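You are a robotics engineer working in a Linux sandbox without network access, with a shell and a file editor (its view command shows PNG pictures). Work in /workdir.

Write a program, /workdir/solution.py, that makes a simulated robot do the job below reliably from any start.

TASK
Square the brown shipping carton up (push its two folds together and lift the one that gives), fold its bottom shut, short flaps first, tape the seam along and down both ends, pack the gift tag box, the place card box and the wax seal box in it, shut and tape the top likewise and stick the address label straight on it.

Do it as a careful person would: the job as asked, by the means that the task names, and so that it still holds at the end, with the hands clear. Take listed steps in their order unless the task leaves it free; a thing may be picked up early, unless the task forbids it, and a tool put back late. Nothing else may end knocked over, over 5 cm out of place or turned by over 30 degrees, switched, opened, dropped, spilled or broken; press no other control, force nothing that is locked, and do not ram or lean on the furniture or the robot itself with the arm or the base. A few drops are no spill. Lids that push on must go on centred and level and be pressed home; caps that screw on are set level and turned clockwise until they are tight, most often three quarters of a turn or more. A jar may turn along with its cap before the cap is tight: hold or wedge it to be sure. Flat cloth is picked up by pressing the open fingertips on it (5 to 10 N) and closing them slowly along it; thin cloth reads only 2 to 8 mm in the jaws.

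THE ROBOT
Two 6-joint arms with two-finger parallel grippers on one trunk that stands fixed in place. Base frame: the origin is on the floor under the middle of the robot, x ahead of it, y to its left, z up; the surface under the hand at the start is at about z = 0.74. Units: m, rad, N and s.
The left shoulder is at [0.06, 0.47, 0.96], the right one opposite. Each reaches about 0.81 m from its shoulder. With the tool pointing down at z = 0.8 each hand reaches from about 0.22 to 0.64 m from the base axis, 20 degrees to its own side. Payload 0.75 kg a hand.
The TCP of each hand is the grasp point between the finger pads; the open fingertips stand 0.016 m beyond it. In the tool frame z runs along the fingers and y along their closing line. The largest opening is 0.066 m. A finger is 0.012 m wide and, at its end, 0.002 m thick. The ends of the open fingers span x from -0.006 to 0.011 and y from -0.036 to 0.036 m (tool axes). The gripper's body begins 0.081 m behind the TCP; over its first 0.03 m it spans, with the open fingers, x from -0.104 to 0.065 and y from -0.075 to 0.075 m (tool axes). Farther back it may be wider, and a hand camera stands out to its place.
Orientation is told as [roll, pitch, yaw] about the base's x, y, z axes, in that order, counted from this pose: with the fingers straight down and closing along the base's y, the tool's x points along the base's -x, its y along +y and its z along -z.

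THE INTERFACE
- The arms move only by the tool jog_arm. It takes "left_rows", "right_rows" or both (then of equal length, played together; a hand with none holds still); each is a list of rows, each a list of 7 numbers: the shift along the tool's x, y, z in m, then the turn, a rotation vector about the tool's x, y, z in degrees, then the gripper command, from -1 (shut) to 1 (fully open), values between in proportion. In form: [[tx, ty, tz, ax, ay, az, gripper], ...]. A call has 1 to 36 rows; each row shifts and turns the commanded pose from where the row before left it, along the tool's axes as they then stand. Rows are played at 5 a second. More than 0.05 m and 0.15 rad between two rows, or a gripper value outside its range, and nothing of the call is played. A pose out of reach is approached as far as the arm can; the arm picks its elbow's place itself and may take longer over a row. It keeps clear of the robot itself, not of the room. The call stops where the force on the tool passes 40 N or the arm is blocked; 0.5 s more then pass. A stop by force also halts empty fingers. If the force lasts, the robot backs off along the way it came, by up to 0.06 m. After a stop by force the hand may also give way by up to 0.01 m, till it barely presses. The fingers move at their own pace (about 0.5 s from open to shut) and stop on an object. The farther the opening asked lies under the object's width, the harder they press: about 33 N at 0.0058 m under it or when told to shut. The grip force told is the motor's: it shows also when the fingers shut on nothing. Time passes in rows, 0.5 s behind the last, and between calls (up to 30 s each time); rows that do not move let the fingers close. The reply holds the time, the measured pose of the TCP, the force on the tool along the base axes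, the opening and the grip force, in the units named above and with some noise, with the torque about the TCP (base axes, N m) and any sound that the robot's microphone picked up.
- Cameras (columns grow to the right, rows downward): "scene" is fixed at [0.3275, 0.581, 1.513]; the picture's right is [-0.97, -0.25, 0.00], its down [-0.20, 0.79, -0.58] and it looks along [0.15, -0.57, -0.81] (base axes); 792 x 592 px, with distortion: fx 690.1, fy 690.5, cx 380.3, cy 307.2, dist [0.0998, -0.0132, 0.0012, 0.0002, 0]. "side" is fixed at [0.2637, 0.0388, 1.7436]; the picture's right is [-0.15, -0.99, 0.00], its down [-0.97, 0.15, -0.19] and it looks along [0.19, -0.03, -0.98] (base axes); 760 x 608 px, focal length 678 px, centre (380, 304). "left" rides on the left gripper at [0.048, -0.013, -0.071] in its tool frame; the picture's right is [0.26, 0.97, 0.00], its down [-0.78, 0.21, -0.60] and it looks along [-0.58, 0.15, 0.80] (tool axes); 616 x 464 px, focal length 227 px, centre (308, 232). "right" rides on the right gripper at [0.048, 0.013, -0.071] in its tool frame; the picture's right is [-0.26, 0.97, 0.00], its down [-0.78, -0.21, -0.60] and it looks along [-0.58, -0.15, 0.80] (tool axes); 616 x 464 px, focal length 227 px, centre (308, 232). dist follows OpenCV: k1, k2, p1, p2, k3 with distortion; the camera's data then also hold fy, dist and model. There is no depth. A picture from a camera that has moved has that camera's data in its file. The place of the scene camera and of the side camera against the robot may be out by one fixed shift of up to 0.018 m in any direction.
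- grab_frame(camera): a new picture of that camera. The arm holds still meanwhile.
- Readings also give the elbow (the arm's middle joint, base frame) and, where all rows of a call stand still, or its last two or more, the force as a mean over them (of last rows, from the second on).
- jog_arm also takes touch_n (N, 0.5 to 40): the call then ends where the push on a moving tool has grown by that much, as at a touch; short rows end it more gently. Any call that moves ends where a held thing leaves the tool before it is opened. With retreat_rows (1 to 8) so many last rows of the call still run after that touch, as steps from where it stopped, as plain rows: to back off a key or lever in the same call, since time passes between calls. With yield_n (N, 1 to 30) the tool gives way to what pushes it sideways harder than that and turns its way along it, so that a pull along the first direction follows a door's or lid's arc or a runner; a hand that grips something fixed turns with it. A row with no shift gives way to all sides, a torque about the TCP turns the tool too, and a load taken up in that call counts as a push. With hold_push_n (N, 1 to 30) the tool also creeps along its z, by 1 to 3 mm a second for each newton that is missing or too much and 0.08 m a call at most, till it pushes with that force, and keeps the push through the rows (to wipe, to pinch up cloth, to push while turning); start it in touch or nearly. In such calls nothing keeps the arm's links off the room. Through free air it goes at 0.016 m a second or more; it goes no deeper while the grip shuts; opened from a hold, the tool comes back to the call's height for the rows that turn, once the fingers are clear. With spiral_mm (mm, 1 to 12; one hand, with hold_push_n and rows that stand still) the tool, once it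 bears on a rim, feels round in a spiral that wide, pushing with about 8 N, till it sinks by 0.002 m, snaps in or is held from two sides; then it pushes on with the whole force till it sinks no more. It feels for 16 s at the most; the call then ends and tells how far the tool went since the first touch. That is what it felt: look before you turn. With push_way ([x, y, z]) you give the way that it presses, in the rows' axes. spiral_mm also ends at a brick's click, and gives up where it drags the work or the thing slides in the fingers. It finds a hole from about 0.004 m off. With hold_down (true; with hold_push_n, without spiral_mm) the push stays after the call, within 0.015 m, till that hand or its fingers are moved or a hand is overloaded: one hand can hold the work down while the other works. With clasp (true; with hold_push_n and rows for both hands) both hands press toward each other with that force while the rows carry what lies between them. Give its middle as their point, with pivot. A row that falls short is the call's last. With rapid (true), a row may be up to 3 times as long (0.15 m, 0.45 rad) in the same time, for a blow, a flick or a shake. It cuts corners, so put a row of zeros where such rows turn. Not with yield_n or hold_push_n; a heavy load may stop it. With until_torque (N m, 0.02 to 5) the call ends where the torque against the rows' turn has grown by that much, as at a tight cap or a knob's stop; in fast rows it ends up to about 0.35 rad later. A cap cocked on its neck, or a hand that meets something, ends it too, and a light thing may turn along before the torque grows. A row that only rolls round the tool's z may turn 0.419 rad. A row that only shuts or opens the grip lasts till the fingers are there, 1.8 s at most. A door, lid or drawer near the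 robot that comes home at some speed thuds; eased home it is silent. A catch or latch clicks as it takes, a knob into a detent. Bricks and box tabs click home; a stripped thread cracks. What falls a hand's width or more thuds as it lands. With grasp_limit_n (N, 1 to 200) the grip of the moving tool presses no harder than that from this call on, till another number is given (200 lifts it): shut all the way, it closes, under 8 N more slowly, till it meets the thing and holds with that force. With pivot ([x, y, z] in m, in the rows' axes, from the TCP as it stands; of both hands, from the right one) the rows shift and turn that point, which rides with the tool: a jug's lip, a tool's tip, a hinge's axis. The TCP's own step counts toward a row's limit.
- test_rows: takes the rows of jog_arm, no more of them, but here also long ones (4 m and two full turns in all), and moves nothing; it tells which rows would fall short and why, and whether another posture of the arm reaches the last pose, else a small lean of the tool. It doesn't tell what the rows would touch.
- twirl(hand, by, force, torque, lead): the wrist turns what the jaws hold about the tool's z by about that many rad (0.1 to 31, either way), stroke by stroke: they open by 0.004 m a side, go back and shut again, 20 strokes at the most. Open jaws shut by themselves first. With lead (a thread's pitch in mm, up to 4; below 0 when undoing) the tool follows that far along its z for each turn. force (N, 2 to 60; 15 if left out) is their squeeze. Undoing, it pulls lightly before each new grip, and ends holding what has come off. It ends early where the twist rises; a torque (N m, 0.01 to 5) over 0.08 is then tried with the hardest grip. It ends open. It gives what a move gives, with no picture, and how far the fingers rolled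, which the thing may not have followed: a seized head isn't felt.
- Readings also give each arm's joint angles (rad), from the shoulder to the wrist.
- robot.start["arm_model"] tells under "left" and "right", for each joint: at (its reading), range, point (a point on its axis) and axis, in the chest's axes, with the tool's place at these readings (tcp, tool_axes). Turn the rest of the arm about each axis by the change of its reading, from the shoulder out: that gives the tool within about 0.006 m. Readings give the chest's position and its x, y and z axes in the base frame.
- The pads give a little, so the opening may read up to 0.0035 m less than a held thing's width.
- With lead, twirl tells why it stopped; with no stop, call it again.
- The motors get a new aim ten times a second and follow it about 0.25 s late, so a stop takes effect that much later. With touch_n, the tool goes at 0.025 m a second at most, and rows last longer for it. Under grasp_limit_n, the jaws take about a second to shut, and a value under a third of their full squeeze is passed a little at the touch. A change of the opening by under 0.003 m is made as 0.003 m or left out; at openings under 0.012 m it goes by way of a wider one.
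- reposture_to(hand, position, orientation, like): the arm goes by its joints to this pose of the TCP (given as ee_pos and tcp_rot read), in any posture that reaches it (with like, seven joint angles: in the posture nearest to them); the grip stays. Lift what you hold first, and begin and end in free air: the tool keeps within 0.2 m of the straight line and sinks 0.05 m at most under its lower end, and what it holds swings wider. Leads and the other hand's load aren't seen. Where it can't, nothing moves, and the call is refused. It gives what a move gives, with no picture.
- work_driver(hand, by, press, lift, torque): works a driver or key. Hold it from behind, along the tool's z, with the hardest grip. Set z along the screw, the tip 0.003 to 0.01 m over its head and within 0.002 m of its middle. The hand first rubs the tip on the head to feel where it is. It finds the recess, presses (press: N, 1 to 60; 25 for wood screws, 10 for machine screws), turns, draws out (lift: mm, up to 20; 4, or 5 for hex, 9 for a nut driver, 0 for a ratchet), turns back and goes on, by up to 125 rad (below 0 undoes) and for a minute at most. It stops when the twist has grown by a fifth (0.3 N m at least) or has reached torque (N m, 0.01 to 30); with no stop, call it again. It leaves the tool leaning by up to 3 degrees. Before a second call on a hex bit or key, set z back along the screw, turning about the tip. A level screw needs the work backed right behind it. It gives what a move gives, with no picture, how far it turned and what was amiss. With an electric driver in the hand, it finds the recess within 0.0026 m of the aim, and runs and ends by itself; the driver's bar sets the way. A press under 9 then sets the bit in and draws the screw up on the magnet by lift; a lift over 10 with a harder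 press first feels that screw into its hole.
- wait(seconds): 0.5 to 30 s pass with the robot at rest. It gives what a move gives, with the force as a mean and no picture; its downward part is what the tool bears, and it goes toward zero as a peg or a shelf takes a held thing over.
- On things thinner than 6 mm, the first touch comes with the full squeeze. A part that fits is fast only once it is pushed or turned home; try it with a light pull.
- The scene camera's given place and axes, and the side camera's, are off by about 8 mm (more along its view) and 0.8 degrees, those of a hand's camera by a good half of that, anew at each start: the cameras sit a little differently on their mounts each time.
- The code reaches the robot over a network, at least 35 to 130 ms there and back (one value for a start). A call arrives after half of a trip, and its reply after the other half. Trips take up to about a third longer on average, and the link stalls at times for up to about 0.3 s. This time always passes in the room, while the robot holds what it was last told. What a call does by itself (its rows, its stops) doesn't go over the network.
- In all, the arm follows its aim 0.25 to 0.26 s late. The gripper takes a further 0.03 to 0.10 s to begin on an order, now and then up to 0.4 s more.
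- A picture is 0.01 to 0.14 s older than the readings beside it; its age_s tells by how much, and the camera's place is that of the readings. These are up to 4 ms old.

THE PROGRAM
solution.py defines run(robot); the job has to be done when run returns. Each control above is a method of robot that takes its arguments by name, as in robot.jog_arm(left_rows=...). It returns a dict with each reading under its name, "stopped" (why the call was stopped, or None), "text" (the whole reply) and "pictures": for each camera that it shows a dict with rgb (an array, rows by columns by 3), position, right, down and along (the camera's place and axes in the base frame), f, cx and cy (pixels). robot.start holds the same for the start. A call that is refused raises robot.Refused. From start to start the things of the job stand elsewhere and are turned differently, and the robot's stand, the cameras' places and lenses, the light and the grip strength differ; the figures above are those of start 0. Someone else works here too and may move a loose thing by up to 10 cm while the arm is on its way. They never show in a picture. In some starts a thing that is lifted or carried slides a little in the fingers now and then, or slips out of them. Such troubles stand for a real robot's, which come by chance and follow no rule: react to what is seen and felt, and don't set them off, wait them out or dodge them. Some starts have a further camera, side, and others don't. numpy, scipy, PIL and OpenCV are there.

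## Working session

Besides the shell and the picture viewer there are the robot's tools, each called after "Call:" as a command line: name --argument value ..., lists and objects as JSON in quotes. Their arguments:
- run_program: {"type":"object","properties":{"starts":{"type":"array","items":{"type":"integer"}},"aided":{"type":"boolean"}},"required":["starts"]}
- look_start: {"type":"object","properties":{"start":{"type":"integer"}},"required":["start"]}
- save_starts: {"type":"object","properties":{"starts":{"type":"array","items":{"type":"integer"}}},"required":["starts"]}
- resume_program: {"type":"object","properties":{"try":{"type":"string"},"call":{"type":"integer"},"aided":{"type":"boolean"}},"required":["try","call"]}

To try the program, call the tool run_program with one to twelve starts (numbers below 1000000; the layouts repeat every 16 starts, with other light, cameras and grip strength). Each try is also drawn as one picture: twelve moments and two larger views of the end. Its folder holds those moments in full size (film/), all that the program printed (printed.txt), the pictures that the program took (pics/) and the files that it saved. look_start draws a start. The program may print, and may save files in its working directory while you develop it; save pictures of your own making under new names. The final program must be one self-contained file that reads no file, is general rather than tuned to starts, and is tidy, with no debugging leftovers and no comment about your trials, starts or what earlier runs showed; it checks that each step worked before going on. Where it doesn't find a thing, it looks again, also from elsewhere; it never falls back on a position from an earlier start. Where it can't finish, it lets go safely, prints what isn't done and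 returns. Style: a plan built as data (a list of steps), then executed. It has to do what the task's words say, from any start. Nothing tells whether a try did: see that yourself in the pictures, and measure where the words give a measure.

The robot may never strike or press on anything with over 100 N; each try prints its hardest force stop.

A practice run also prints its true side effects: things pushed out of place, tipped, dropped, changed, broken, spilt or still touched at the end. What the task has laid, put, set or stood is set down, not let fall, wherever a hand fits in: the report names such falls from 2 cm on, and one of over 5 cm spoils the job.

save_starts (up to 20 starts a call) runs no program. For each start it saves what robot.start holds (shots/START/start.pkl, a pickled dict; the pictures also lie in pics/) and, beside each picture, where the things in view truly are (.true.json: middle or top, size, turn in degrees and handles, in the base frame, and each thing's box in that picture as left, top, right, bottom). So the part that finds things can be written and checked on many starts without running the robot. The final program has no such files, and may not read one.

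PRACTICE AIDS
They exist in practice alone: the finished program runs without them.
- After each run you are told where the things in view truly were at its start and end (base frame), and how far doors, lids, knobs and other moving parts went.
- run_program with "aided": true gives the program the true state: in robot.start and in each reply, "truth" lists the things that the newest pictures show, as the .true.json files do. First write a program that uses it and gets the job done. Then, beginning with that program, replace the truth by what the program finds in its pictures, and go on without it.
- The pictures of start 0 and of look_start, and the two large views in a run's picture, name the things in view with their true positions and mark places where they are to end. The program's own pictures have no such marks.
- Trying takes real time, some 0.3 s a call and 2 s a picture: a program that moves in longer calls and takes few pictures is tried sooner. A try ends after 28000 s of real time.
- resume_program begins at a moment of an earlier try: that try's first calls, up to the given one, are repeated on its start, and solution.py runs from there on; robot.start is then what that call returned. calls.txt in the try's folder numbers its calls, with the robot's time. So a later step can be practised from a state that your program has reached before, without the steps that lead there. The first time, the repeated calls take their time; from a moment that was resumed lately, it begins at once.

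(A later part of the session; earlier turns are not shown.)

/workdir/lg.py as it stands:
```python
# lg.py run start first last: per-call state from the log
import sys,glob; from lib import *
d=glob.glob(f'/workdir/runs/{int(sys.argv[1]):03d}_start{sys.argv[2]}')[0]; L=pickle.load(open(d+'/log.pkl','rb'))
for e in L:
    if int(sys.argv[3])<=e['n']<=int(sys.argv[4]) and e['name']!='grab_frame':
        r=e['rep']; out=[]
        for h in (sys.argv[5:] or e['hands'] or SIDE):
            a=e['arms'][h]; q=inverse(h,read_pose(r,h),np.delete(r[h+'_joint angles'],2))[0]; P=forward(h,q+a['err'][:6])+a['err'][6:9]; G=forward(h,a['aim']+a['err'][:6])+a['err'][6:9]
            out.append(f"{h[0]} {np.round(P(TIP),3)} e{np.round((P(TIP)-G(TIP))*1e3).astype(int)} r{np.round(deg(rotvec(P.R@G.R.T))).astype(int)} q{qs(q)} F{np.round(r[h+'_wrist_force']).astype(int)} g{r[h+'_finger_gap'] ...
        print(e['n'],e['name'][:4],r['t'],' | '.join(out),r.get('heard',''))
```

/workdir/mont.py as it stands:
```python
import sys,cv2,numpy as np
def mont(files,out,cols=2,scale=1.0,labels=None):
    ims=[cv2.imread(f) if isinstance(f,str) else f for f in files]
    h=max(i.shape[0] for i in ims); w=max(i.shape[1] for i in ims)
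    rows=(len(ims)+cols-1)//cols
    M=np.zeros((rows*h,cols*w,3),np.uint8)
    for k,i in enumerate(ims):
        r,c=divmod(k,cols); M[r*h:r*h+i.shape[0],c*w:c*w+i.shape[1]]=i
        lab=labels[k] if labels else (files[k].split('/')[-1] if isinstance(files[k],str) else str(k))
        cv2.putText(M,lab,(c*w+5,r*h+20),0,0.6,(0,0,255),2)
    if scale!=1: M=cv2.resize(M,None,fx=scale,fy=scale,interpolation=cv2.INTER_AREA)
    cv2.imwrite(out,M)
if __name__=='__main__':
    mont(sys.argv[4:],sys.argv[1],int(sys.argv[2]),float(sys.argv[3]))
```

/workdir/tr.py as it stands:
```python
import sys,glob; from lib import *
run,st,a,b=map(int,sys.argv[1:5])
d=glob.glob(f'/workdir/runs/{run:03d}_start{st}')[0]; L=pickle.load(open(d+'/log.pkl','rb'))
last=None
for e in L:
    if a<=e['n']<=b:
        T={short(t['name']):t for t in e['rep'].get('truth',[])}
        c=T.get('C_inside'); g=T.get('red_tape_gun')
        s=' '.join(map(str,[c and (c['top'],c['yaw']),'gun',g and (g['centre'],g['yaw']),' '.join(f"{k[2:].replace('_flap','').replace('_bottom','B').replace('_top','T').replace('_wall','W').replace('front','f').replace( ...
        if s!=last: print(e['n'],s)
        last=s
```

Call:
run_program --starts '[1,6,8,9,12,15]' --aided true

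```text
start 1: the program ran to its end; ended at 296 s after 193 calls; force stops 3, the hardest at 40 N; side effects: order gun is still touched; picture: runs/073_start1/film.png
truly, at the start (base frame, m): brown shipping carton middle [0.543, 0.19, 0.742], turned -104.0 degrees; gift tag box middle [0.638, -0.346, 0.764], turned 154.0 degrees; brown shipping carton inside top [0.504, 0.2, 0.818], turned -104.0 degrees; place card box middle [0.513, -0.273, 0.763], turned 154.0 degrees; wax seal box middle [0.61, -0.237, 0.766], turned 154.0 degrees; address label middle [0.449, 0.466, 0.815], turned -76.0 degrees; brown shipping carton left bottom flap middle [0.472, 0.239, 0.748], turned to 0.0 degrees (shut 90.0, open 0.0); brown shipping carton front bottom flap middle [0.461, 0.21, 0.742], turned to 0.0 degrees (shut 90.0, open 0.0); brown shipping carton back bottom flap middle [0.425, 0.065, 0.751], turned to 0.0 degrees (shut 90.0, open 0.0); brown shipping carton left wall middle [0.55, 0.219, 0.748], turned to 2.0 degrees (shut 90.0, open 0.0); brown shipping carton back wall middle [0.506, 0.044, 0.751], turned to 178.0 degrees (shut 90.0, open 0.0); brown shipping carton left top flap middle [0.627, 0.2, 0.748], turned to 0.0 degrees (shut 90.0, open 0.0); label feeder middle [0.492, 0.478, 0.777], turned -76.0 degrees; brown shipping carton front top flap middle [0.624, 0.17, 0.742], turned to 0.0 degrees (shut 90.0, open 0.0); brown shipping carton back top flap middle [0.588, 0.024, 0.751], turned to 0.0 degrees (shut 90.0, open 0.0); order board middle [0.584, -0.286, 0.744], turned 154.0 degrees
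truly, at the end (base frame, m): brown shipping carton middle [0.399, 0.03, 0.861], turned -77.0 degrees; gift tag box middle [0.638, -0.346, 0.764], turned 154.0 degrees; brown shipping carton inside top [0.474, 0.047, 0.901], turned -77.0 degrees; place card box middle [0.513, -0.273, 0.763], turned 154.0 degrees; wax seal box middle [0.61, -0.237, 0.766], turned 154.0 degrees; address label middle [0.449, 0.466, 0.815], turned -76.0 degrees; red tape gun middle [0.649, 0.471, 0.774], turned -89.0 degrees; label feeder middle [0.492, 0.478, 0.777], turned -76.0 degrees; brown shipping carton front bottom flap middle [0.424, 0.035, 0.935], turned to 42.8 degrees (shut 90.0, open 0.0); brown shipping carton right bottom flap middle [0.489, -0.021, 0.906], turned to 86.2 degrees (shut 90.0, open 0.0); brown shipping carton right wall middle [0.497, -0.058, 0.861], turned to 89.9 degrees (shut 90.0, open 0.0); brown shipping carton back bottom flap middle [0.523, 0.058, 0.935], turned to 42.6 degrees (shut 90.0, open 0.0); brown shipping carton left bottom flap middle [0.459, 0.114, 0.906], turned to 86.2 degrees (shut 90.0, open 0.0); brown shipping carton right top flap middle [0.497, -0.058, 0.782], turned to -0.0 degrees (shut 90.0, open 0.0); brown shipping carton front top flap middle [0.399, 0.03, 0.778], turned to 1.0 degrees (shut 90.0, open 0.0); brown shipping carton back wall middle [0.549, 0.063, 0.861], turned to 90.1 degrees (shut 90.0, open 0.0)
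truly, parts that move: brown shipping carton left bottom flap turns from 90 (shut) to 0 (open) degrees: 0 at the start, 0 to 101.7 on the way, 86.2 at the end; brown shipping carton front bottom flap turns from 90 (shut) to 0 (open) degrees: 0 at the start, 0 to 77.4 on the way, 42.8 at the end; brown shipping carton back bottom flap turns from 90 (shut) to 0 (open) degrees: 0 at the start, -0.2 to 75.3 on the way, 42.6 at the end; brown shipping carton left wall turns from 90 (shut) to 0 (open) degrees: 2 at the start, 2 to 135 on the way, 89.9 at the end; brown shipping carton back wall turns from 90 (shut) to 0 (open) degrees: 178 at the start, 45 to 178 on the way, 90.1 at the end; brown shipping carton left top flap turns from 90 (shut) to 0 (open) degrees: 0 at the start, 0 to 0 on the way, 0 at the end; brown shipping carton front top flap turns from 90 (shut) to 0 (open) degrees: 0 at the start, 0 to 2.4 on the way, 1 at the end; brown shipping carton back top flap turns from 90 (shut) to 0 (open) degrees: 0 at the start, 0 to 1.3 on the way, 0.9 at the end

start 6: the program ran to its end; ended at 480 s after 326 calls; force stops 0; side effects: none; picture: runs/073_start6/film.png
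truly, at the start (base frame, m): gift tag box middle [0.516, -0.454, 0.764], turned -141.0 degrees; brown shipping carton inside top [0.398, 0.014, 0.818], turned -95.0 degrees; place card box middle [0.397, -0.537, 0.763], turned -141.0 degrees; wax seal box middle [0.406, -0.433, 0.766], turned -141.0 degrees; address label middle [0.307, 0.278, 0.815], turned -118.0 degrees; brown shipping carton right bottom flap middle [0.343, -0.162, 0.744], turned to -0.0 degrees (shut 90.0, open 0.0); brown shipping carton back bottom flap middle [0.341, -0.132, 0.751], turned to 0.0 degrees (shut 90.0, open 0.0); brown shipping carton left bottom flap middle [0.36, 0.047, 0.748], turned to 0.0 degrees (shut 90.0, open 0.0); brown shipping carton front bottom flap middle [0.354, 0.017, 0.742], turned to 0.0 degrees (shut 90.0, open 0.0); brown shipping carton right wall middle [0.422, -0.169, 0.744], turned to 2.0 degrees (shut 90.0, open 0.0); brown shipping carton back wall middle [0.425, -0.139, 0.751], turned to 178.0 degrees (shut 90.0, open 0.0); brown shipping carton left wall middle [0.44, 0.04, 0.748], turned to 2.0 degrees (shut 90.0, open 0.0); brown shipping carton right top flap middle [0.502, -0.176, 0.744], turned to -0.0 degrees (shut 90.0, open 0.0); brown shipping carton back top flap middle [0.508, -0.146, 0.751], turned to 0.0 degrees (shut 90.0, open 0.0); label feeder middle [0.347, 0.257, 0.777], turned -118.0 degrees; brown shipping carton left top flap middle [0.52, 0.033, 0.748], turned to 0.0 degrees (shut 90.0, open 0.0)
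truly, at the end (base frame, m): brown shipping carton middle [0.297, 0.017, 0.861], turned -84.0 degrees; gift tag box middle [0.516, -0.454, 0.764], turned -141.0 degrees; brown shipping carton inside top [0.373, 0.025, 0.901], turned -84.0 degrees; place card box middle [0.397, -0.537, 0.763], turned -141.0 degrees; wax seal box middle [0.406, -0.433, 0.766], turned -141.0 degrees; address label middle [0.307, 0.278, 0.815], turned -118.0 degrees; brown shipping carton right bottom flap middle [0.38, -0.043, 0.903], turned to 89.9 degrees (shut 90.0, open 0.0); brown shipping carton left bottom flap middle [0.366, 0.093, 0.903], turned to 89.9 degrees (shut 90.0, open 0.0); brown shipping carton left wall middle [0.362, 0.131, 0.861], turned to 89.9 degrees (shut 90.0, open 0.0); brown shipping carton right wall middle [0.384, -0.081, 0.861], turned to 89.9 degrees (shut 90.0, open 0.0); brown shipping carton front bottom flap middle [0.335, 0.021, 0.907], turned to 90.2 degrees (shut 90.0, open 0.0); label feeder middle [0.347, 0.257, 0.777], turned -118.0 degrees; brown shipping carton back bottom flap middle [0.411, 0.029, 0.907], turned to 90.2 degrees (shut 90.0, open 0.0); brown shipping carton left top flap middle [0.362, 0.131, 0.782], turned to -0.2 degrees (shut 90.0, open 0.0); brown shipping carton right top flap middle [0.384, -0.081, 0.782], turned to 0.1 degrees (shut 90.0, open 0.0); brown shipping carton front top flap middle [0.297, 0.017, 0.778], turned to 0.5 degrees (shut 90.0, open 0.0)
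truly, parts that move: brown shipping carton right bottom flap turns from 90 (shut) to 0 (open) degrees: -0 at the start, -0 to 99.9 on the way, 89.9 at the end; brown shipping carton back bottom flap turns from 90 (shut) to 0 (open) degrees: 0 at the start, -1.3 to 90.3 on the way, 90.2 at the end; brown shipping carton left bottom flap turns from 90 (shut) to 0 (open) degrees: 0 at the start, 0 to 101.8 on the way, 89.9 at the end; brown shipping carton front bottom flap turns from 90 (shut) to 0 (open) degrees: 0 at the start, -0.4 to 90.3 on the way, 90.2 at the end; brown shipping carton right wall turns from 90 (shut) to 0 (open) degrees: 2 at the start, 2 to 135 on the way, 89.9 at the end; brown shipping carton back wall turns from 90 (shut) to 0 (open) degrees: 178 at the start, 45 to 178 on the way, 90.1 at the end; brown shipping carton left wall turns from 90 (shut) to 0 (open) degrees: 2 at the start, 2 to 135 on the way, 89.9 at the end; brown shipping carton right top flap turns from 90 (shut) to 0 (open) degrees: -0 at the start, -0 to 0.1 on the way, 0.1 at the end

start 8: the program ran to its end; ended at 359 s after 259 calls; force stops 2, the hardest at 44 N; side effects: order gun is still touched; order back bottom is still touched; order front bottom is still touched; picture: runs/073_start8/film.png
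truly, at the start (base frame, m): gift tag box middle [0.448, -0.432, 0.764], turned -111.0 degrees; brown shipping carton inside top [0.383, -0.049, 0.818], turned -82.0 degrees; place card box middle [0.387, -0.563, 0.763], turned -111.0 degrees; wax seal box middle [0.343, -0.469, 0.766], turned -111.0 degrees; address label middle [0.301, 0.236, 0.815], turned -111.0 degrees; brown shipping carton left bottom flap middle [0.339, -0.024, 0.748], turned to 0.0 degrees (shut 90.0, open 0.0); brown shipping carton left wall middle [0.418, -0.013, 0.748], turned to 2.0 degrees (shut 90.0, open 0.0); brown shipping carton front bottom flap middle [0.339, -0.055, 0.742], turned to 0.0 degrees (shut 90.0, open 0.0); brown shipping carton back bottom flap middle [0.36, -0.203, 0.751], turned to 0.0 degrees (shut 90.0, open 0.0); brown shipping carton left top flap middle [0.497, -0.002, 0.748], turned to 0.0 degrees (shut 90.0, open 0.0); brown shipping carton back wall middle [0.443, -0.192, 0.751], turned to 178.0 degrees (shut 90.0, open 0.0); brown shipping carton front top flap middle [0.505, -0.032, 0.742], turned to 0.0 degrees (shut 90.0, open 0.0); label feeder middle [0.343, 0.22, 0.777], turned -111.0 degrees; order board middle [0.393, -0.491, 0.744], turned -111.0 degrees; brown shipping carton back top flap middle [0.526, -0.18, 0.751], turned to 0.0 degrees (shut 90.0, open 0.0); red tape gun middle [0.516, 0.278, 0.769], turned -88.0 degrees
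truly, at the end (base frame, m): brown shipping carton middle [0.276, -0.006, 0.861], turned -89.0 degrees; gift tag box middle [0.448, -0.432, 0.764], turned -111.0 degrees; brown shipping carton inside top [0.353, -0.005, 0.901], turned -89.0 degrees; place card box middle [0.387, -0.563, 0.763], turned -111.0 degrees; wax seal box middle [0.343, -0.469, 0.766], turned -111.0 degrees; address label middle [0.301, 0.236, 0.815], turned -111.0 degrees; brown shipping carton back bottom flap middle [0.405, -0.005, 0.937], turned to 39.5 degrees (shut 90.0, open 0.0); red tape gun middle [0.35, 0.223, 1.198], turned -87.0 degrees; brown shipping carton left bottom flap middle [0.352, 0.063, 0.905], turned to 86.5 degrees (shut 90.0, open 0.0); brown shipping carton front bottom flap middle [0.303, -0.006, 0.934], turned to 45.5 degrees (shut 90.0, open 0.0); brown shipping carton left wall middle [0.352, 0.101, 0.861], turned to 89.9 degrees (shut 90.0, open 0.0); brown shipping carton right bottom flap middle [0.353, -0.074, 0.905], turned to 86.5 degrees (shut 90.0, open 0.0); brown shipping carton back wall middle [0.43, -0.005, 0.861], turned to 90.1 degrees (shut 90.0, open 0.0); brown shipping carton right wall middle [0.354, -0.112, 0.861], turned to 89.9 degrees (shut 90.0, open 0.0); brown shipping carton left top flap middle [0.352, 0.101, 0.781], turned to 0.0 degrees (shut 90.0, open 0.0); brown shipping carton back top flap middle [0.43, -0.005, 0.778], turned to -0.6 degrees (shut 90.0, open 0.0)
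truly, parts that move: brown shipping carton left bottom flap turns from 90 (shut) to 0 (open) degrees: 0 at the start, 0 to 98.9 on the way, 86.5 at the end; brown shipping carton left wall turns from 90 (shut) to 0 (open) degrees: 2 at the start, 2 to 135 on the way, 89.9 at the end; brown shipping carton front bottom flap turns from 90 (shut) to 0 (open) degrees: 0 at the start, -0.7 to 76.2 on the way, 45.5 at the end; brown shipping carton back bottom flap turns from 90 (shut) to 0 (open) degrees: 0 at the start, -2.9 to 75.9 on the way, 39.5 at the end; brown shipping carton left top flap turns from 90 (shut) to 0 (open) degrees: 0 at the start, 0 to 0 on the way, 0 at the end; brown shipping carton back wall turns from 90 (shut) to 0 (open) degrees: 178 at the start, 45 to 178 on the way, 90.1 at the end; brown shipping carton front top flap turns from 90 (shut) to 0 (open) degrees: 0 at the start, 0 to 2 on the way, 0.8 at the end; brown shipping carton back top flap turns from 90 (shut) to 0 (open) degrees: 0 at the start, -0.6 to 2.2 on the way, -0.6 at the end

start 9: the program ran to its end; ended at 376 s after 259 calls; force stops 0; side effects: none; picture: runs/073_start9/film.png
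truly, at the start (base frame, m): gift tag box middle [0.462, -0.337, 0.764], turned -104.0 degrees; brown shipping carton inside top [0.356, -0.006, 0.818], turned -60.0 degrees; place card box middle [0.417, -0.475, 0.763], turned -104.0 degrees; wax seal box middle [0.362, -0.386, 0.766], turned -104.0 degrees; address label middle [0.322, 0.249, 0.815], turned -100.0 degrees; brown shipping carton left wall middle [0.375, 0.04, 0.748], turned to 2.0 degrees (shut 90.0, open 0.0); brown shipping carton left bottom flap middle [0.306, -0.001, 0.748], turned to 0.0 degrees (shut 90.0, open 0.0); brown shipping carton front bottom flap middle [0.318, -0.029, 0.742], turned to 0.0 degrees (shut 90.0, open 0.0); brown shipping carton left top flap middle [0.444, 0.08, 0.748], turned to 0.0 degrees (shut 90.0, open 0.0); order board middle [0.415, -0.402, 0.744], turned -104.0 degrees; brown shipping carton front top flap middle [0.462, 0.056, 0.742], turned to 0.0 degrees (shut 90.0, open 0.0); brown shipping carton back wall middle [0.466, -0.115, 0.751], turned to 178.0 degrees (shut 90.0, open 0.0); brown shipping carton back bottom flap middle [0.394, -0.158, 0.751], turned to 0.0 degrees (shut 90.0, open 0.0); label feeder middle [0.366, 0.241, 0.777], turned -100.0 degrees; brown shipping carton right bottom flap middle [0.412, -0.182, 0.744], turned to -0.0 degrees (shut 90.0, open 0.0); brown shipping carton back top flap middle [0.538, -0.073, 0.751], turned to 0.0 degrees (shut 90.0, open 0.0)
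truly, at the end (base frame, m): brown shipping carton middle [0.308, 0.018, 0.861], turned -80.0 degrees; gift tag box middle [0.462, -0.337, 0.764], turned -104.0 degrees; brown shipping carton inside top [0.384, 0.032, 0.901], turned -80.0 degrees; place card box middle [0.417, -0.475, 0.763], turned -104.0 degrees; wax seal box middle [0.362, -0.386, 0.766], turned -104.0 degrees; address label middle [0.322, 0.249, 0.815], turned -100.0 degrees; brown shipping carton left bottom flap middle [0.372, 0.099, 0.903], turned to 90.0 degrees (shut 90.0, open 0.0); brown shipping carton left wall middle [0.365, 0.137, 0.861], turned to 89.7 degrees (shut 90.0, open 0.0); brown shipping carton right bottom flap middle [0.396, -0.036, 0.903], turned to 90.0 degrees (shut 90.0, open 0.0); brown shipping carton front bottom flap middle [0.346, 0.025, 0.907], turned to 90.3 degrees (shut 90.0, open 0.0); brown shipping carton right wall middle [0.403, -0.074, 0.861], turned to 89.7 degrees (shut 90.0, open 0.0); brown shipping carton back bottom flap middle [0.422, 0.038, 0.907], turned to 90.3 degrees (shut 90.0, open 0.0); label feeder middle [0.366, 0.241, 0.777], turned -100.0 degrees; brown shipping carton left top flap middle [0.365, 0.137, 0.782], turned to 0.3 degrees (shut 90.0, open 0.0); brown shipping carton right top flap middle [0.403, -0.074, 0.782], turned to -0.0 degrees (shut 90.0, open 0.0); brown shipping carton back wall middle [0.46, 0.045, 0.861], turned to 90.3 degrees (shut 90.0, open 0.0)
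truly, parts that move: brown shipping carton left wall turns from 90 (shut) to 0 (open) degrees: 2 at the start, 2 to 135 on the way, 89.7 at the end; brown shipping carton left bottom flap turns from 90 (shut) to 0 (open) degrees: 0 at the start, 0 to 103.6 on the way, 90 at the end; brown shipping carton front bottom flap turns from 90 (shut) to 0 (open) degrees: 0 at the start, -0.9 to 90.3 on the way, 90.3 at the end; brown shipping carton left top flap turns from 90 (shut) to 0 (open) degrees: 0 at the start, 0 to 0.4 on the way, 0.3 at the end; brown shipping carton front top flap turns from 90 (shut) to 0 (open) degrees: 0 at the start, -0.1 to 1.8 on the way, 0.3 at the end; brown shipping carton back wall turns from 90 (shut) to 0 (open) degrees: 178 at the start, 45 to 178 on the way, 90.3 at the end; brown shipping carton back bottom flap turns from 90 (shut) to 0 (open) degrees: 0 at the start, -6.4 to 90.3 on the way, 90.3 at the end; brown shipping carton right bottom flap turns from 90 (shut) to 0 (open) degrees: -0 at the start, -0 to 101.9 on the way, 90 at the end

start 12: the program ran to its end; ended at 637 s after 439 calls; force stops 2, the hardest at 40 N; side effects: order gun is still touched; picture: runs/073_start12/film.png
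truly, at the start (base frame, m): gift tag box middle [0.469, -0.354, 0.764], turned -155.0 degrees; brown shipping carton inside top [0.384, 0.118, 0.818], turned -83.0 degrees; place card box middle [0.333, -0.407, 0.763], turned -155.0 degrees; wax seal box middle [0.367, -0.308, 0.766], turned -155.0 degrees; address label middle [0.3, 0.39, 0.815], turned -108.0 degrees; brown shipping carton left bottom flap middle [0.34, 0.144, 0.748], turned to 0.0 degrees (shut 90.0, open 0.0); brown shipping carton front bottom flap middle [0.34, 0.113, 0.742], turned to 0.0 degrees (shut 90.0, open 0.0); brown shipping carton back bottom flap middle [0.357, -0.036, 0.751], turned to 0.0 degrees (shut 90.0, open 0.0); brown shipping carton right bottom flap middle [0.365, -0.065, 0.744], turned to -0.0 degrees (shut 90.0, open 0.0); brown shipping carton left wall middle [0.419, 0.153, 0.748], turned to 2.0 degrees (shut 90.0, open 0.0); brown shipping carton back wall middle [0.441, -0.026, 0.751], turned to 178.0 degrees (shut 90.0, open 0.0); brown shipping carton right wall middle [0.444, -0.056, 0.744], turned to 2.0 degrees (shut 90.0, open 0.0); brown shipping carton left top flap middle [0.499, 0.163, 0.748], turned to 0.0 degrees (shut 90.0, open 0.0); label feeder middle [0.343, 0.376, 0.777], turned -108.0 degrees; brown shipping carton front top flap middle [0.506, 0.133, 0.742], turned to 0.0 degrees (shut 90.0, open 0.0); brown shipping carton right top flap middle [0.524, -0.046, 0.744], turned to -0.0 degrees (shut 90.0, open 0.0)
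truly, at the end (base frame, m): brown shipping carton middle [0.492, 0.004, 0.787], turned -89.0 degrees; gift tag box middle [0.439, -0.058, 0.763], turned 91.0 degrees; wax seal box middle [0.451, 0.004, 0.761], turned -88.0 degrees; address label middle [0.3, 0.39, 0.815], turned -108.0 degrees; red tape gun middle [0.399, -0.132, 0.929], turned -94.0 degrees; brown shipping carton back top flap middle [0.368, 0.002, 0.857], turned to 51.6 degrees (shut 90.0, open 0.0); brown shipping carton right top flap middle [0.416, -0.066, 0.831], turned to 87.1 degrees (shut 90.0, open 0.0); brown shipping carton front top flap middle [0.462, 0.004, 0.857], turned to 51.6 degrees (shut 90.0, open 0.0); brown shipping carton left top flap middle [0.413, 0.071, 0.831], turned to 87.1 degrees (shut 90.0, open 0.0); brown shipping carton back wall middle [0.338, 0.001, 0.787], turned to 90.1 degrees (shut 90.0, open 0.0); brown shipping carton right wall middle [0.417, -0.104, 0.787], turned to 89.9 degrees (shut 90.0, open 0.0); brown shipping carton left wall middle [0.412, 0.11, 0.787], turned to 89.9 degrees (shut 90.0, open 0.0); order board middle [0.388, -0.359, 0.744], turned -155.0 degrees; label feeder middle [0.343, 0.376, 0.777], turned -108.0 degrees; carton leaflet middle [0.796, 0.034, 0.873], turned -86.0 degrees
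truly, parts that move: brown shipping carton left bottom flap turns from 90 (shut) to 0 (open) degrees: 0 at the start, 0 to 100.6 on the way, 89.7 at the end; brown shipping carton front bottom flap turns from 90 (shut) to 0 (open) degrees: 0 at the start, 0 to 90.3 on the way, 90 at the end; brown shipping carton back bottom flap turns from 90 (shut) to 0 (open) degrees: 0 at the start, -0.6 to 90.3 on the way, 90 at the end; brown shipping carton right bottom flap turns from 90 (shut) to 0 (open) degrees: -0 at the start, -0 to 101.5 on the way, 89.7 at the end; brown shipping carton left wall turns from 90 (shut) to 0 (open) degrees: 2 at the start, 2 to 135 on the way, 89.9 at the end; brown shipping carton back wall turns from 90 (shut) to 0 (open) degrees: 178 at the start, 45 to 178 on the way, 90.1 at the end; brown shipping carton right wall turns from 90 (shut) to 0 (open) degrees: 2 at the start, 2 to 135 on the way, 89.9 at the end; brown shipping carton left top flap turns from 90 (shut) to 0 (open) degrees: 0 at the start, 0 to 101.5 on the way, 87.1 at the end

start 15: the program ran to its end; ended at 780 s after 509 calls; force stops 0; side effects: none; picture: runs/073_start15/film.png
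truly, at the start (base frame, m): brown shipping carton middle [0.482, 0.034, 0.742], turned -87.0 degrees; gift tag box middle [0.605, -0.354, 0.764], turned -165.0 degrees; brown shipping carton inside top [0.443, 0.032, 0.818], turned -87.0 degrees; place card box middle [0.462, -0.381, 0.763], turned -165.0 degrees; wax seal box middle [0.513, -0.29, 0.766], turned -165.0 degrees; address label middle [0.383, 0.266, 0.815], turned -103.0 degrees; brown shipping carton left bottom flap middle [0.401, 0.06, 0.748], turned to 0.0 degrees (shut 90.0, open 0.0); brown shipping carton front bottom flap middle [0.399, 0.029, 0.742], turned to 0.0 degrees (shut 90.0, open 0.0); brown shipping carton left wall middle [0.481, 0.064, 0.748], turned to 2.0 degrees (shut 90.0, open 0.0); label feeder middle [0.427, 0.256, 0.777], turned -103.0 degrees; brown shipping carton back bottom flap middle [0.406, -0.12, 0.751], turned to 0.0 degrees (shut 90.0, open 0.0); brown shipping carton left top flap middle [0.561, 0.068, 0.748], turned to 0.0 degrees (shut 90.0, open 0.0); brown shipping carton front top flap middle [0.566, 0.038, 0.742], turned to 0.0 degrees (shut 90.0, open 0.0); brown shipping carton back wall middle [0.49, -0.116, 0.751], turned to 178.0 degrees (shut 90.0, open 0.0); brown shipping carton back top flap middle [0.574, -0.112, 0.751], turned to 0.0 degrees (shut 90.0, open 0.0); red tape gun middle [0.58, 0.33, 0.769], turned -90.0 degrees
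truly, at the end (base frame, m): brown shipping carton middle [0.496, -0.008, 0.787], turned -89.0 degrees; address label middle [0.378, -0.011, 0.835], turned -178.0 degrees; label feeder middle [0.427, 0.256, 0.777], turned -103.0 degrees
truly, parts that move: brown shipping carton left bottom flap turns from 90 (shut) to 0 (open) degrees: 0 at the start, 0 to 101.5 on the way, 89.7 at the end; brown shipping carton front bottom flap turns from 90 (shut) to 0 (open) degrees: 0 at the start, -0.6 to 90.2 on the way, 90 at the end; brown shipping carton left wall turns from 90 (shut) to 0 (open) degrees: 2 at the start, 2 to 135 on the way, 90.1 at the end; brown shipping carton back bottom flap turns from 90 (shut) to 0 (open) degrees: 0 at the start, -6 to 90.2 on the way, 90 at the end; brown shipping carton left top flap turns from 90 (shut) to 0 (open) degrees: 0 at the start, 0 to 101.9 on the way, 89.7 at the end; brown shipping carton front top flap turns from 90 (shut) to 0 (open) degrees: 0 at the start, -3.1 to 90.1 on the way, 90 at the end; brown shipping carton back wall turns from 90 (shut) to 0 (open) degrees: 178 at the start, 45 to 178 on the way, 89.9 at the end; brown shipping carton back top flap turns from 90 (shut) to 0 (open) degrees: 0 at the start, 0 to 90.2 on the way, 90 at the end
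```

```bash
cd /workdir; cat > ev <<'E'
#!/bin/bash
# ev run: the events of all starts of a run
cd /workdir; for d in runs/$(printf %03d $1)_*; do echo "## $d"; grep -E "TROUBLE|STOP|heard|shares|reach|Error|^--- end|check_hold .* 0.02[0-9]*$" $d/out.txt | sed "s/  *>> \['heard: / /; s/'\]//" | cut -c1-${W:-170} | awk '/^\[[0-9]+\] (rip|snap|thud)/{printf "%s ",$0;n=1;next}{if(n)print "";n=0;print}'; done
E
chmod +x ev; ./ev 73
```

```text
## runs/073_start1
[191] STOP stopped in row 4 (left hand): the force on the tool passed its limit at 40 N (the readings are from after the 
[191] TROUBLE a move was cut short: stopped in row 4 (left hand): the force on the tool passed its limit at 40 N (the readings are from after the stop); the commanded pos
[192] STOP stopped in row 3 (left hand): the force on the tool passed its limit at 40 N (the readings are from after the 
[193] STOP stopped in row 4 (left hand): the force on the tool passed its limit at 40 N (the readings are from after the 
[193] TROUBLE a move was cut short: stopped in row 4 (left hand): the force on the tool passed its limit at 40 N (the readings are from after the stop); the commanded pos
## runs/073_start12
[173]   check_hold [-0.0801 -0.027   0.0003] [ 0.2  2.3 -0.2] gap 0.0219
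[189] rip, rip, rip [191] rip, rip, rip [199] rip [200] rip [203] snap 
[219]   tape_shares [1.  1.  0.7]
[420]   check_hold [-0.0781 -0.0295  0.0013] [0.1 1.8 2.2] gap 0.0219
[436] STOP stopped in row 9 (left hand): the force on the tool passed its limit at 40 N (the readings are from after the 
[436] TROUBLE a move was cut short: stopped in row 9 (left hand): the force on the tool passed its limit at 40 N (the readings are from after the stop); the commanded pos
[437] STOP stopped in row 3 (left hand): the force on the tool passed its limit at 40 N (the readings are from after the 
[439] TROUBLE there is no clear way for the arms @travel:1107<watch:1147<locate:1175<known:1188
## runs/073_start15
[180]   check_hold [-0.0797 -0.0276 -0.0009] [0. 0. 0.] gap 0.0217
[196] rip, rip, rip, rip [198] rip, rip, rip [206] rip [207] rip [210] snap 
[226]   tape_shares [1.   0.96 1.  ]
[425]   check_hold [-0.0807 -0.025   0.0035] [-1.3  0.2  1.4] gap 0.0217
[441] rip, rip, rip, rip [443] rip [445] snap, rip [452] rip, rip [453] snap, rip, snap, rip [455] snap 
[470]   tape_shares [0.5  0.99 1.  ]
--- end [call 508 t=776.5]
## runs/073_start6
[69] TROUBLE the carton is still flat @lift_fold:1440
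[206]   check_hold [-0.0841 -0.0235  0.0006] [-1.5 -0.2 -0.3] gap 0.0216
[222] rip [224] snap [232] rip 
[253] TROUBLE the tape does not run along the seam and down both ends @tape_seam:1950
[279]   check_hold [-0.0803 -0.0237  0.0001] [-1.9  2.1  0.3] gap 0.0219
[295] rip, rip [297] rip, snap 
[326]   tape_shares [ 0.21 -0.3  -0.3 ]
[326] TROUBLE the tape does not run along the seam and down both ends @tape_seam:1950
## runs/073_start8
[69] TROUBLE the carton is still flat @lift_fold:1440
[228]   check_hold [-0.0788 -0.022  -0.0019] [-1.1 -1.3  0.4] gap 0.0221
[236] STOP stopped in row 10 (right hand): the force on the tool passed its limit at 40 N (the readings are from after th
[236] TROUBLE a move was cut short: stopped in row 10 (right hand): the force on the tool passed its limit at 40 N (the readings are from after the stop); the commanded p
[251]   check_hold [-0.0788 -0.022  -0.0019] [-1.1 -1.3  0.4] gap 0.022
[259] STOP stopped in row 10 (right hand): the force on the tool passed its limit at 44 N (the readings are from after th
[259] TROUBLE a move was cut short: stopped in row 10 (right hand): the force on the tool passed its limit at 44 N (the readings are from after the stop); the commanded p
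## runs/073_start9
[187] TROUBLE the tape gun is not where it was @approach:1133<take:1581<tape_seam:1943
[213]   check_hold [-0.0776 -0.0314  0.0014] [ 0.3 -0.7  1.9] gap 0.0216
[229] rip, rip [231] rip, rip, rip [240] rip, rip [243] snap 
[259]   tape_shares [ 1.   -0.29  1.  ]
[259] TROUBLE the tape does not run along the seam and down both ends @tape_seam:1950
```

```bash
cd /workdir; echo S6; python3 gn.py 73 6 219 236; python3 gn.py 73 6 292 298; grep -E "^\[(20[0-9]|21[0-9]|253|27[0-9]|28[0-9]|29[0-9])\]" runs/073_start6/out.txt | cut -c1-130; echo S9; python3 gn.py 73 9 226 243; echo S15;  python3 gn.py 73 15 438 456; echo S12; python3 gn.py 73 12 186 203; python3 gn.py 73 12 433 437; python3 lg.py 73 12 433 437
```

```text
S6
219 lean 52 + 0.6 roller read [133   0  55] true [137  -1  59] axis [-2.  0.] C [0.303, 0.019] -79.0 
220 lean 51 + 0.8 roller read [135  -1  55] true [138  -2  59] axis [-2.  1.] C [0.303, 0.019] -79.0 
221 lean 71 + 0.7 roller read [132  -4 -44] true [137  -4 -40] axis [-10.  -2.] C [0.303, 0.019] -79.0 
222 lean 58 + -4.7 roller read [51 -2  4] true [71 -3 15] axis [-0.  0.] C [0.303, 0.019] -79.0 rip
224 lean 42 + -4.7 roller read [-83  -3   3] true [-68  -4  18] axis [-1.  0.] C [0.304, 0.019] -79.0 snap
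232 lean 34 + 0.8 roller read [-126   -1   -9] true [-125   -6   -6] axis [1. 1.] C [0.305, 0.019] -79.0 rip
233 lean 35 + 4.8 roller read [-118   -4  -40] true [-124   -8  -45] axis [3. 3.] C [0.304, 0.021] -79.0 
234 lean 40 + 5.7 roller read [-116   -5  -39] true [-123   -9  -45] axis [1. 1.] C [0.304, 0.022] -79.0 
235 lean 44 + 5.5 roller read [-117    1  -35] true [-126   -3  -41] axis [1. 0.] C [0.303, 0.02] -79.0 
236 lean 49 + 5.2 roller read [-116    0  -34] true [-127    4  -37] axis [2. 0.] C [0.293, 0.017] -80.0 
292 lean 51 + -0.6 roller read [134  -3  54] true [138  -3  60] axis [-1.  0.] C [0.29, 0.018] -80.0 
293 lean 51 + -0.3 roller read [137   0  58] true [140   0  63] axis [-1.  0.] C [0.29, 0.018] -80.0 
294 lean 71 + -0.7 roller read [133  -1 -41] true [139  -2 -36] axis [-7. -2.] C [0.29, 0.018] -80.0 
295 lean 58 + -3.5 roller read [50  0  7] true [62  0 15] axis [0. 0.] C [0.29, 0.018] -80.0 rip, rip
297 lean 42 + -2.2 roller read [-85   3   5] true [-79   1  13] axis [-0. -0.] C [0.292, 0.018] -80.0 rip, snap
[201]   gun_legs askew 0.9
[206]   check_hold [-0.0841 -0.0235  0.0006] [-1.5 -0.2 -0.3] gap 0.0216
[206]   gun_legs askew 1.2
[213]   spot upturned [0.3756 0.0281] [-79.2  87.2  44.4  87.9  42.2  88. ] s=0.79 d=[-0. -0.]
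[218]   gun_legs askew 1.2
[253]   spot upturned [0.3615 0.0296] [-80.5  90.   49.8  88.   51.1  87.9] s=0.76 d=[-13.   2.]
[253] TROUBLE the tape does not run along the seam and down both ends @tape_seam:1950
[270]   spot tape gun [0.5238 0.2483 0.7678] -91.8 s=0.53 d=[-0. -2.]
[274]   gun_legs askew 0.8
[279]   check_hold [-0.0803 -0.0237  0.0001] [-1.9  2.1  0.3] gap 0.0219
[279]   gun_legs askew 0.9
[286]   spot upturned [0.3593 0.0287] [-79.9  89.6  51.1  87.9  49.1  87.9] s=0.74 d=[-2. -1.]
[291]   gun_legs askew 1.0
[295]   >> ['heard: rip, rip']
[297]   >> ['heard: rip, snap']
S9
226 lean 52 + -2.1 roller read [133  -2  53] true [137   0  55] axis [-1.  0.] C [0.306, 0.017] -80.0 
227 lean 51 + -2.4 roller read [136   0  56] true [141   3  59] axis [-1.  0.] C [0.306, 0.017] -80.0 
228 lean 72 + -2.0 roller read [132   1 -43] true [137   3 -42] axis [-5. -1.] C [0.306, 0.017] -80.0 
229 lean 57 + -3.9 roller read [51  1 11] true [61  2 15] axis [0. 0.] C [0.306, 0.017] -80.0 rip, rip
231 lean 40 + -3.2 roller read [-82   2   9] true [-75   0  13] axis [ 1. -0.] C [0.308, 0.017] -80.0 rip, rip, rip
239 lean 35 + -2.3 roller read [-130    1   -8] true [-125    0   -7] axis [3. 1.] C [0.307, 0.017] -80.0 
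240 lean 36 + 1.1 roller read [-121    2  -40] true [-124    0  -46] axis [5. 0.] C [0.308, 0.016] -80.0 rip, rip
241 lean 41 + 1.5 roller read [-119    0  -39] true [-124   -2  -46] axis [ 2. -0.] C [0.308, 0.016] -80.0 
242 lean 45 + 1.4 roller read [-118    1  -38] true [-122   -1  -43] axis [ 1. -1.] C [0.308, 0.017] -80.0 
243 lean 51 + 2.3 roller read [-119    1  -37] true [-126   -1  -43] axis [ 1. -1.] C [0.309, 0.017] -80.0 snap
S15
438 lean 52 + -0.1 roller read [134  -2  52] true [134  -5  56] axis [-3.  1.] C [0.497, -0.013] -89.0 
439 lean 51 + 0.1 roller read [134   2  57] true [134  -1  61] axis [-2.  1.] C [0.497, -0.013] -89.0 
440 lean 71 + -0.1 roller read [131   0 -41] true [133  -3 -37] axis [-8. -3.] C [0.497, -0.013] -89.0 
441 lean 57 + -2.8 roller read [47  2  7] true [55 -1 15] axis [1. 0.] C [0.497, -0.013] -89.0 rip, rip, rip, rip
443 lean 42 + -3.5 roller read [-89   4   4] true [-82   2  15] axis [4. 0.] C [0.497, -0.013] -89.0 rip
451 lean 34 + -2.1 roller read [-131    1   -9] true [-126    0    0] axis [7. 0.] C [0.497, -0.012] -89.0 
452 lean 36 + 2.0 roller read [-122   -1  -40] true [-126   -2  -40] axis [ 6. -1.] C [0.497, -0.012] -89.0 rip, rip
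453 lean 40 + 2.7 roller read [-119   -5  -38] true [-125   -6  -39] axis [ 2. -0.] C [0.497, -0.012] -89.0 snap, rip, snap, rip
454 lean 50 + 2.4 roller read [-142    1  -38] true [-147    0  -38] axis [-3.  1.] C [0.497, -0.011] -89.0 
455 lean 42 + 1.8 roller read [-129    1  112] true [-131    0  112] axis [-3. -1.] C [0.497, -0.011] -89.0 snap
S12
186 lean 52 + 1.2 roller read [132  -5  51] true [127  -3  52] axis [-2.  0.] C [0.333, 0.032] -74.0 
187 lean 51 + 0.6 roller read [136   2  58] true [132   3  59] axis [-1.  0.] C [0.333, 0.032] -74.0 
188 lean 71 + 0.9 roller read [130   0 -38] true [126   1 -35] axis [-8. -2.] C [0.333, 0.032] -74.0 
189 lean 57 + -1.8 roller read [50 -1 11] true [54 -1 15] axis [0. 0.] C [0.333, 0.032] -74.0 rip, rip, rip
191 lean 41 + -1.5 roller read [-83   2  10] true [-82   1  15] axis [ 1. -0.] C [0.333, 0.032] -74.0 rip, rip, rip
199 lean 34 + 0.4 roller read [-127    2   -6] true [-128    2   -6] axis [1. 0.] C [0.33, 0.033] -74.0 rip
200 lean 35 + 3.3 roller read [-118    1  -37] true [-125    1  -43] axis [3. 1.] C [0.33, 0.034] -74.0 rip
201 lean 40 + 3.2 roller read [-118    0  -35] true [-123    0  -39] axis [ 1. -0.] C [0.329, 0.035] -74.0 
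202 lean 45 + 3.5 roller read [-117    1  -34] true [-124    0  -38] axis [ 1. -1.] C [0.33, 0.036] -74.0 
203 lean 50 + 3.9 roller read [-117    3  -33] true [-126    1  -37] axis [ 1. -1.] C [0.332, 0.036] -74.0 snap
433 lean 51 + -1.9 roller read [137  -3  55] true [138  -4  57] axis [-4.  1.] C [0.5, -0.013] -92.0 
434 lean 51 + -1.8 roller read [135   3  56] true [136   3  58] axis [-3.  1.] C [0.5, -0.013] -92.0 
435 lean 72 + -1.7 roller read [131  -1 -42] true [134  -2 -41] axis [-4. -2.] C [0.5, -0.013] -92.0 
436 lean 73 + -3.3 roller read [112  -1 -45] true [121  -2 -43] axis [-2. -1.] C [0.5, -0.012] -92.0 
437 lean 73 + -3.2 roller read [114 -21 -56] true [123 -21 -54] axis [-2.  0.] C [0.5, -0.011] -92.0 
433 jog_ 628.0 l [ 0.43  -0.063  1.044] e[-2 -2 -2] r[ 0  0 -1] q[ 62  27  73 133 -32 106] F[-7 13 -6] g21.9 
434 jog_ 628.9 l [ 0.435 -0.062  1.046] e[ 3  0 -1] r[0 0 0] q[ 61  27  72 133 -33 106] F[-7 14 -6] g21.9 
435 jog_ 630.9 l [ 0.419 -0.118  0.968] e[-1  0  1] r[0 0 0] q[ 68  49  46 133 -53  90] F[-7 20 -5] g21.9 
436 jog_ 633.2 l [ 0.422 -0.102  0.966] e[  -9 -109  -44] r[16 -2  0] q[ 68  46  50 133 -54  91] F[-7 18 -5] g21.9 
437 jog_ 634.3 l [ 0.405 -0.104  0.954] e[ 13 -13 -41] r[0 1 0] q[ 69  46  52 132 -54  94] F[-4 11 -5] g21.9 
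```

```bash
cd /workdir; echo S1; python3 lg.py 73 1 184 193; echo S8; python3 lg.py 73 8 229 237; echo S15; python3 lg.py 73 15 441 452; grep -E "^\[1[89][0-9]\]" runs/073_start9/out.txt | cut -c1-130
```

```text
S1
188 jog_ 289.1 l [0.659 0.523 0.786] e[4 1 3] r[ 0 -1  0] q[ -16   58   52   39   68 -127] F[1 1 3] g46.4 
189 jog_ 290.1 l [0.657 0.522 0.753] e[ 1  0 -1] r[0 0 0] q[ -16   62   51   39   66 -129] F[-14  -4   4] g46.4 
190 jog_ 292.2 l [0.659 0.523 0.756] e[4 0 2] r[0 0 0] q[ -16   62   51   40   66 -129] F[-14  -3   6] g21.8 
191 jog_ 293.5 l [0.643 0.519 0.756] e[  47    2 -177] r[-1  4  1] q[ -16   61   53   39   68 -126] F[-4 -1  0] g21.8 
192 jog_ 294.7 l [0.635 0.529 0.756] e[  0 -11 -38] r[0 1 0] q[ -17   61   53   38   70 -126] F[ 7  3 -2] g21.8 
193 jog_ 296.1 l [0.627 0.508 0.754] e[ 335  276 -376] r[ -5 -11 -45] q[ -15   60   55   36   70 -120] F[-15  -4   0] g21.8 | r [ 0.316 -0.145  1.055] e[ 2 -1  5] r[ 1 -1 -1] q[50 -7 99  0 62 -2] F[ 0 -1  0] g18.3 
S8
229 jog_ 323.0 r [0.347 0.034 1.014] e[-1  1  5] r[1 0 0] q[ 79  46  51 -66  91 -80] F[ -3 -15  -1] g0.0 
230 jog_ 324.0 r [0.412 0.031 0.993] e[ 4 -2  6] r[ 1  0 -1] q[ 73  52  44 -66  86 -83] F[ -5 -14   0] g0.0 
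231 jog_ 324.7 r [0.407 0.035 0.984] e[-1  2 -3] r[0 0 0] q[ 73  52  46 -66  85 -82] F[1 3 1] g0.0 
236 jog_ 327.9 r [0.395 0.034 0.974] e[11  1 60] r[ 1 -4  1] q[ 75  51  53 -71  85 -73] F[ 0 -3  0] g0.0 
237 jog_ 329.1 r [0.353 0.046 0.998] e[-4  3  8] r[1 0 0] q[ 79  49  51 -70  89 -74] F[ 2  5 -5] g0.0 
S15
441 jog_ 668.5 l [0.437 0.004 1.01 ] e[ 4  2 -5] r[0 1 0] q[ 62  20  88 -55  38 -64] F[  6 -12   1] g21.7 rip, rip, rip, rip
442 jog_ 671.4 r [0.381 0.043 0.842] e[-2  4  2] r[1 0 0] q[ 79  55  71 -85  68 -59] F[-3 -8 11] g0.0 
443 jog_ 675.0 l [0.43  0.183 0.983] e[ 4  5 -5] r[2 0 0] q[  45   -4  132 -125   18   13] F[ 6 -8 -2] g21.7 rip
444 jog_ 676.1 r [0.38  0.041 0.875] e[-3  2 -4] r[0 0 0] q[ 79  50  72 -83  68 -64] F[ 4 13 -6] g0.0 
445 jog_ 679.8 r [ 0.532 -0.054  1.034] e[ 0  1 -3] r[0 0 0] q[ 46  19  94 -99   8 -99] F[ 8  8 -4] g66.0 snap, rip
446 repo 681.0 l [0.429 0.184 0.983] e[ 3  6 -5] r[2 0 0] q[  45   -4  132 -125   18   13] F[ 6 -5 -2] g21.7 | r [ 0.484 -0.009  1.03 ] e[-48  45  -8] r[ 3  5 16] q[  46   18   94 -100   -9  -98] F[ 6  6 -3] g66.0 
447 jog_ 683.2 r [ 0.424 -0.167  0.868] e[-3 -1 -1] r[0 1 0] q[  20   25  111 -110  -54 -126] F[2 0 2] g66.0 
448 jog_ 684.3 r [ 0.425 -0.14   0.798] e[-1  2 -1] r[0 0 0] q[  24   37  109 -100  -49 -137] F[-6 -4  5] g66.0 
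449 jog_ 685.2 r [ 0.427 -0.142  0.798] e[ 0  0 -2] r[0 0 0] q[  24   37  109 -100  -49 -137] F[ 6  4 -6] g66.0 
450 jog_ 686.2 r [ 0.426 -0.126  0.799] e[0 1 0] r[0 0 0] q[  26   37  107  -99  -49 -136] F[-5 -4  4] g66.0 
451 jog_ 689.4 l [0.418 0.243 0.954] e[ 2  2 -3] r[1 0 0] q[  36   -6  146 -163   29   55] F[-1  0  1] g21.7 
452 jog_ 691.9 l [0.417 0.231 0.926] e[ 0 -1 -2] r[ 2 -1 -1] q[  39    1  146 -164   36   55] F[1 5 3] g22.0 | r [ 0.428 -0.126  0.799] e[2 1 0] r[0 0 0] q[  26   37  107  -99  -48 -136] F[-2 -6  2] g66.0 rip, rip
[186]   spot tape gun [0.5607 0.2815 0.7712] -74.2 s=0.52 d=[20.  3.]
[187] TROUBLE the tape gun is not where it was @approach:1133<take:1581<tape_seam:1943
[192]   spot upturned [0.3905 0.0449] [-79.9  87.3  43.2  88.   45.   88. ] s=0.77 d=[0. 0.]
[192]   best_site [0.403 0.038] -80 gain 0.1
[197]   spot tape gun [0.561  0.2817 0.7708] -73.9 s=0.74 d=[0. 0.]
```

```bash
cd /workdir; python3 - <<'E'
import pickle
for st,ns in ((1,(191,192,193)),(8,(236,)),(12,(436,437))):
    L=pickle.load(open(f'runs/073_start{st}/log.pkl','rb'))
    for e in L:
        if e['n'] in ns: print(st,e['n'],e['rep']['stopped'],e['rep'].get('left_wrist_torque'))
E
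python3 tr.py 73 1 186 193 | cut -c1-120; ls runs/073_start1/film runs/073_start8/film | tr '\n' ' '; python3 mont.py v/m.png 2 0.8 runs/073_start1/film/11_* runs/073_start1/im/186_left.png runs/073_start8/film/11_* runs/073_start8/im/235_right.png
```

```text
1 191 stopped in row 4 (left hand): the force on the tool passed its limit at 40 N (the readings are from after the stop); the commanded pose is now the measured one [-0.4, 0.27, -0.19]
1 192 stopped in row 3 (left hand): the force on the tool passed its limit at 40 N (the readings are from after the stop); the commanded pose is now the measured one [-0.22, 0.33, -0.22]
1 193 stopped in row 4 (left hand): the force on the tool passed its limit at 40 N (the readings are from after the stop); the commanded pose is now the measured one [0.04, 0.35, -0.16]
8 236 stopped in row 10 (right hand): the force on the tool passed its limit at 40 N (the readings are from after the stop); the commanded pose is now the measured one [0.07, -0.1, -0.1]
12 436 stopped in row 9 (left hand): the force on the tool passed its limit at 40 N (the readings are from after the stop); the commanded pose is now the measured one [-0.08, -0.2, -0.16]
12 437 stopped in row 3 (left hand): the force on the tool passed its limit at 40 N (the readings are from after the stop); the commanded pose is now the measured one [0.01, -0.06, 0.06]
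186 ([0.474, 0.047, 0.901], -77.0) gun ([0.68, 0.48, 0.769], -90.0) bB=43 bW=90 fB=43 lB=86 rB=86 rW=90 
190 ([0.474, 0.047, 0.901], -77.0) gun ([0.675, 0.48, 0.778], -94.0) bB=43 bW=90 fB=43 lB=86 rB=86 rW=90 
191 ([0.474, 0.047, 0.901], -77.0) gun ([0.661, 0.476, 0.777], -91.0) bB=43 bW=90 fB=43 lB=86 rB=86 rW=90 
192 ([0.474, 0.047, 0.901], -77.0) gun ([0.654, 0.486, 0.777], -91.0) bB=43 bW=90 fB=43 lB=86 rB=86 rW=90 
193 ([0.474, 0.047, 0.901], -77.0) gun ([0.649, 0.465, 0.774], -90.0) bB=43 bW=90 fB=43 lB=86 rB=86 rW=90 
runs/073_start1/film: 00_0s.png 01_19s.png 02_50s.png 03_68s.png 04_87s.png 05_109s.png 06_131s.png 07_160s.png 08_183s.png 09_209s.png 10_257s.png 11_296s.png  runs/073_start8/film: 00_0s.png 01_32s.png 02_61s.png 03_86s.png 04_115s.png 05_133s.png 06_182s.png 07_208s.png 08_260s.png 09_316s.png 10_336s.png 11_359s.png 
```

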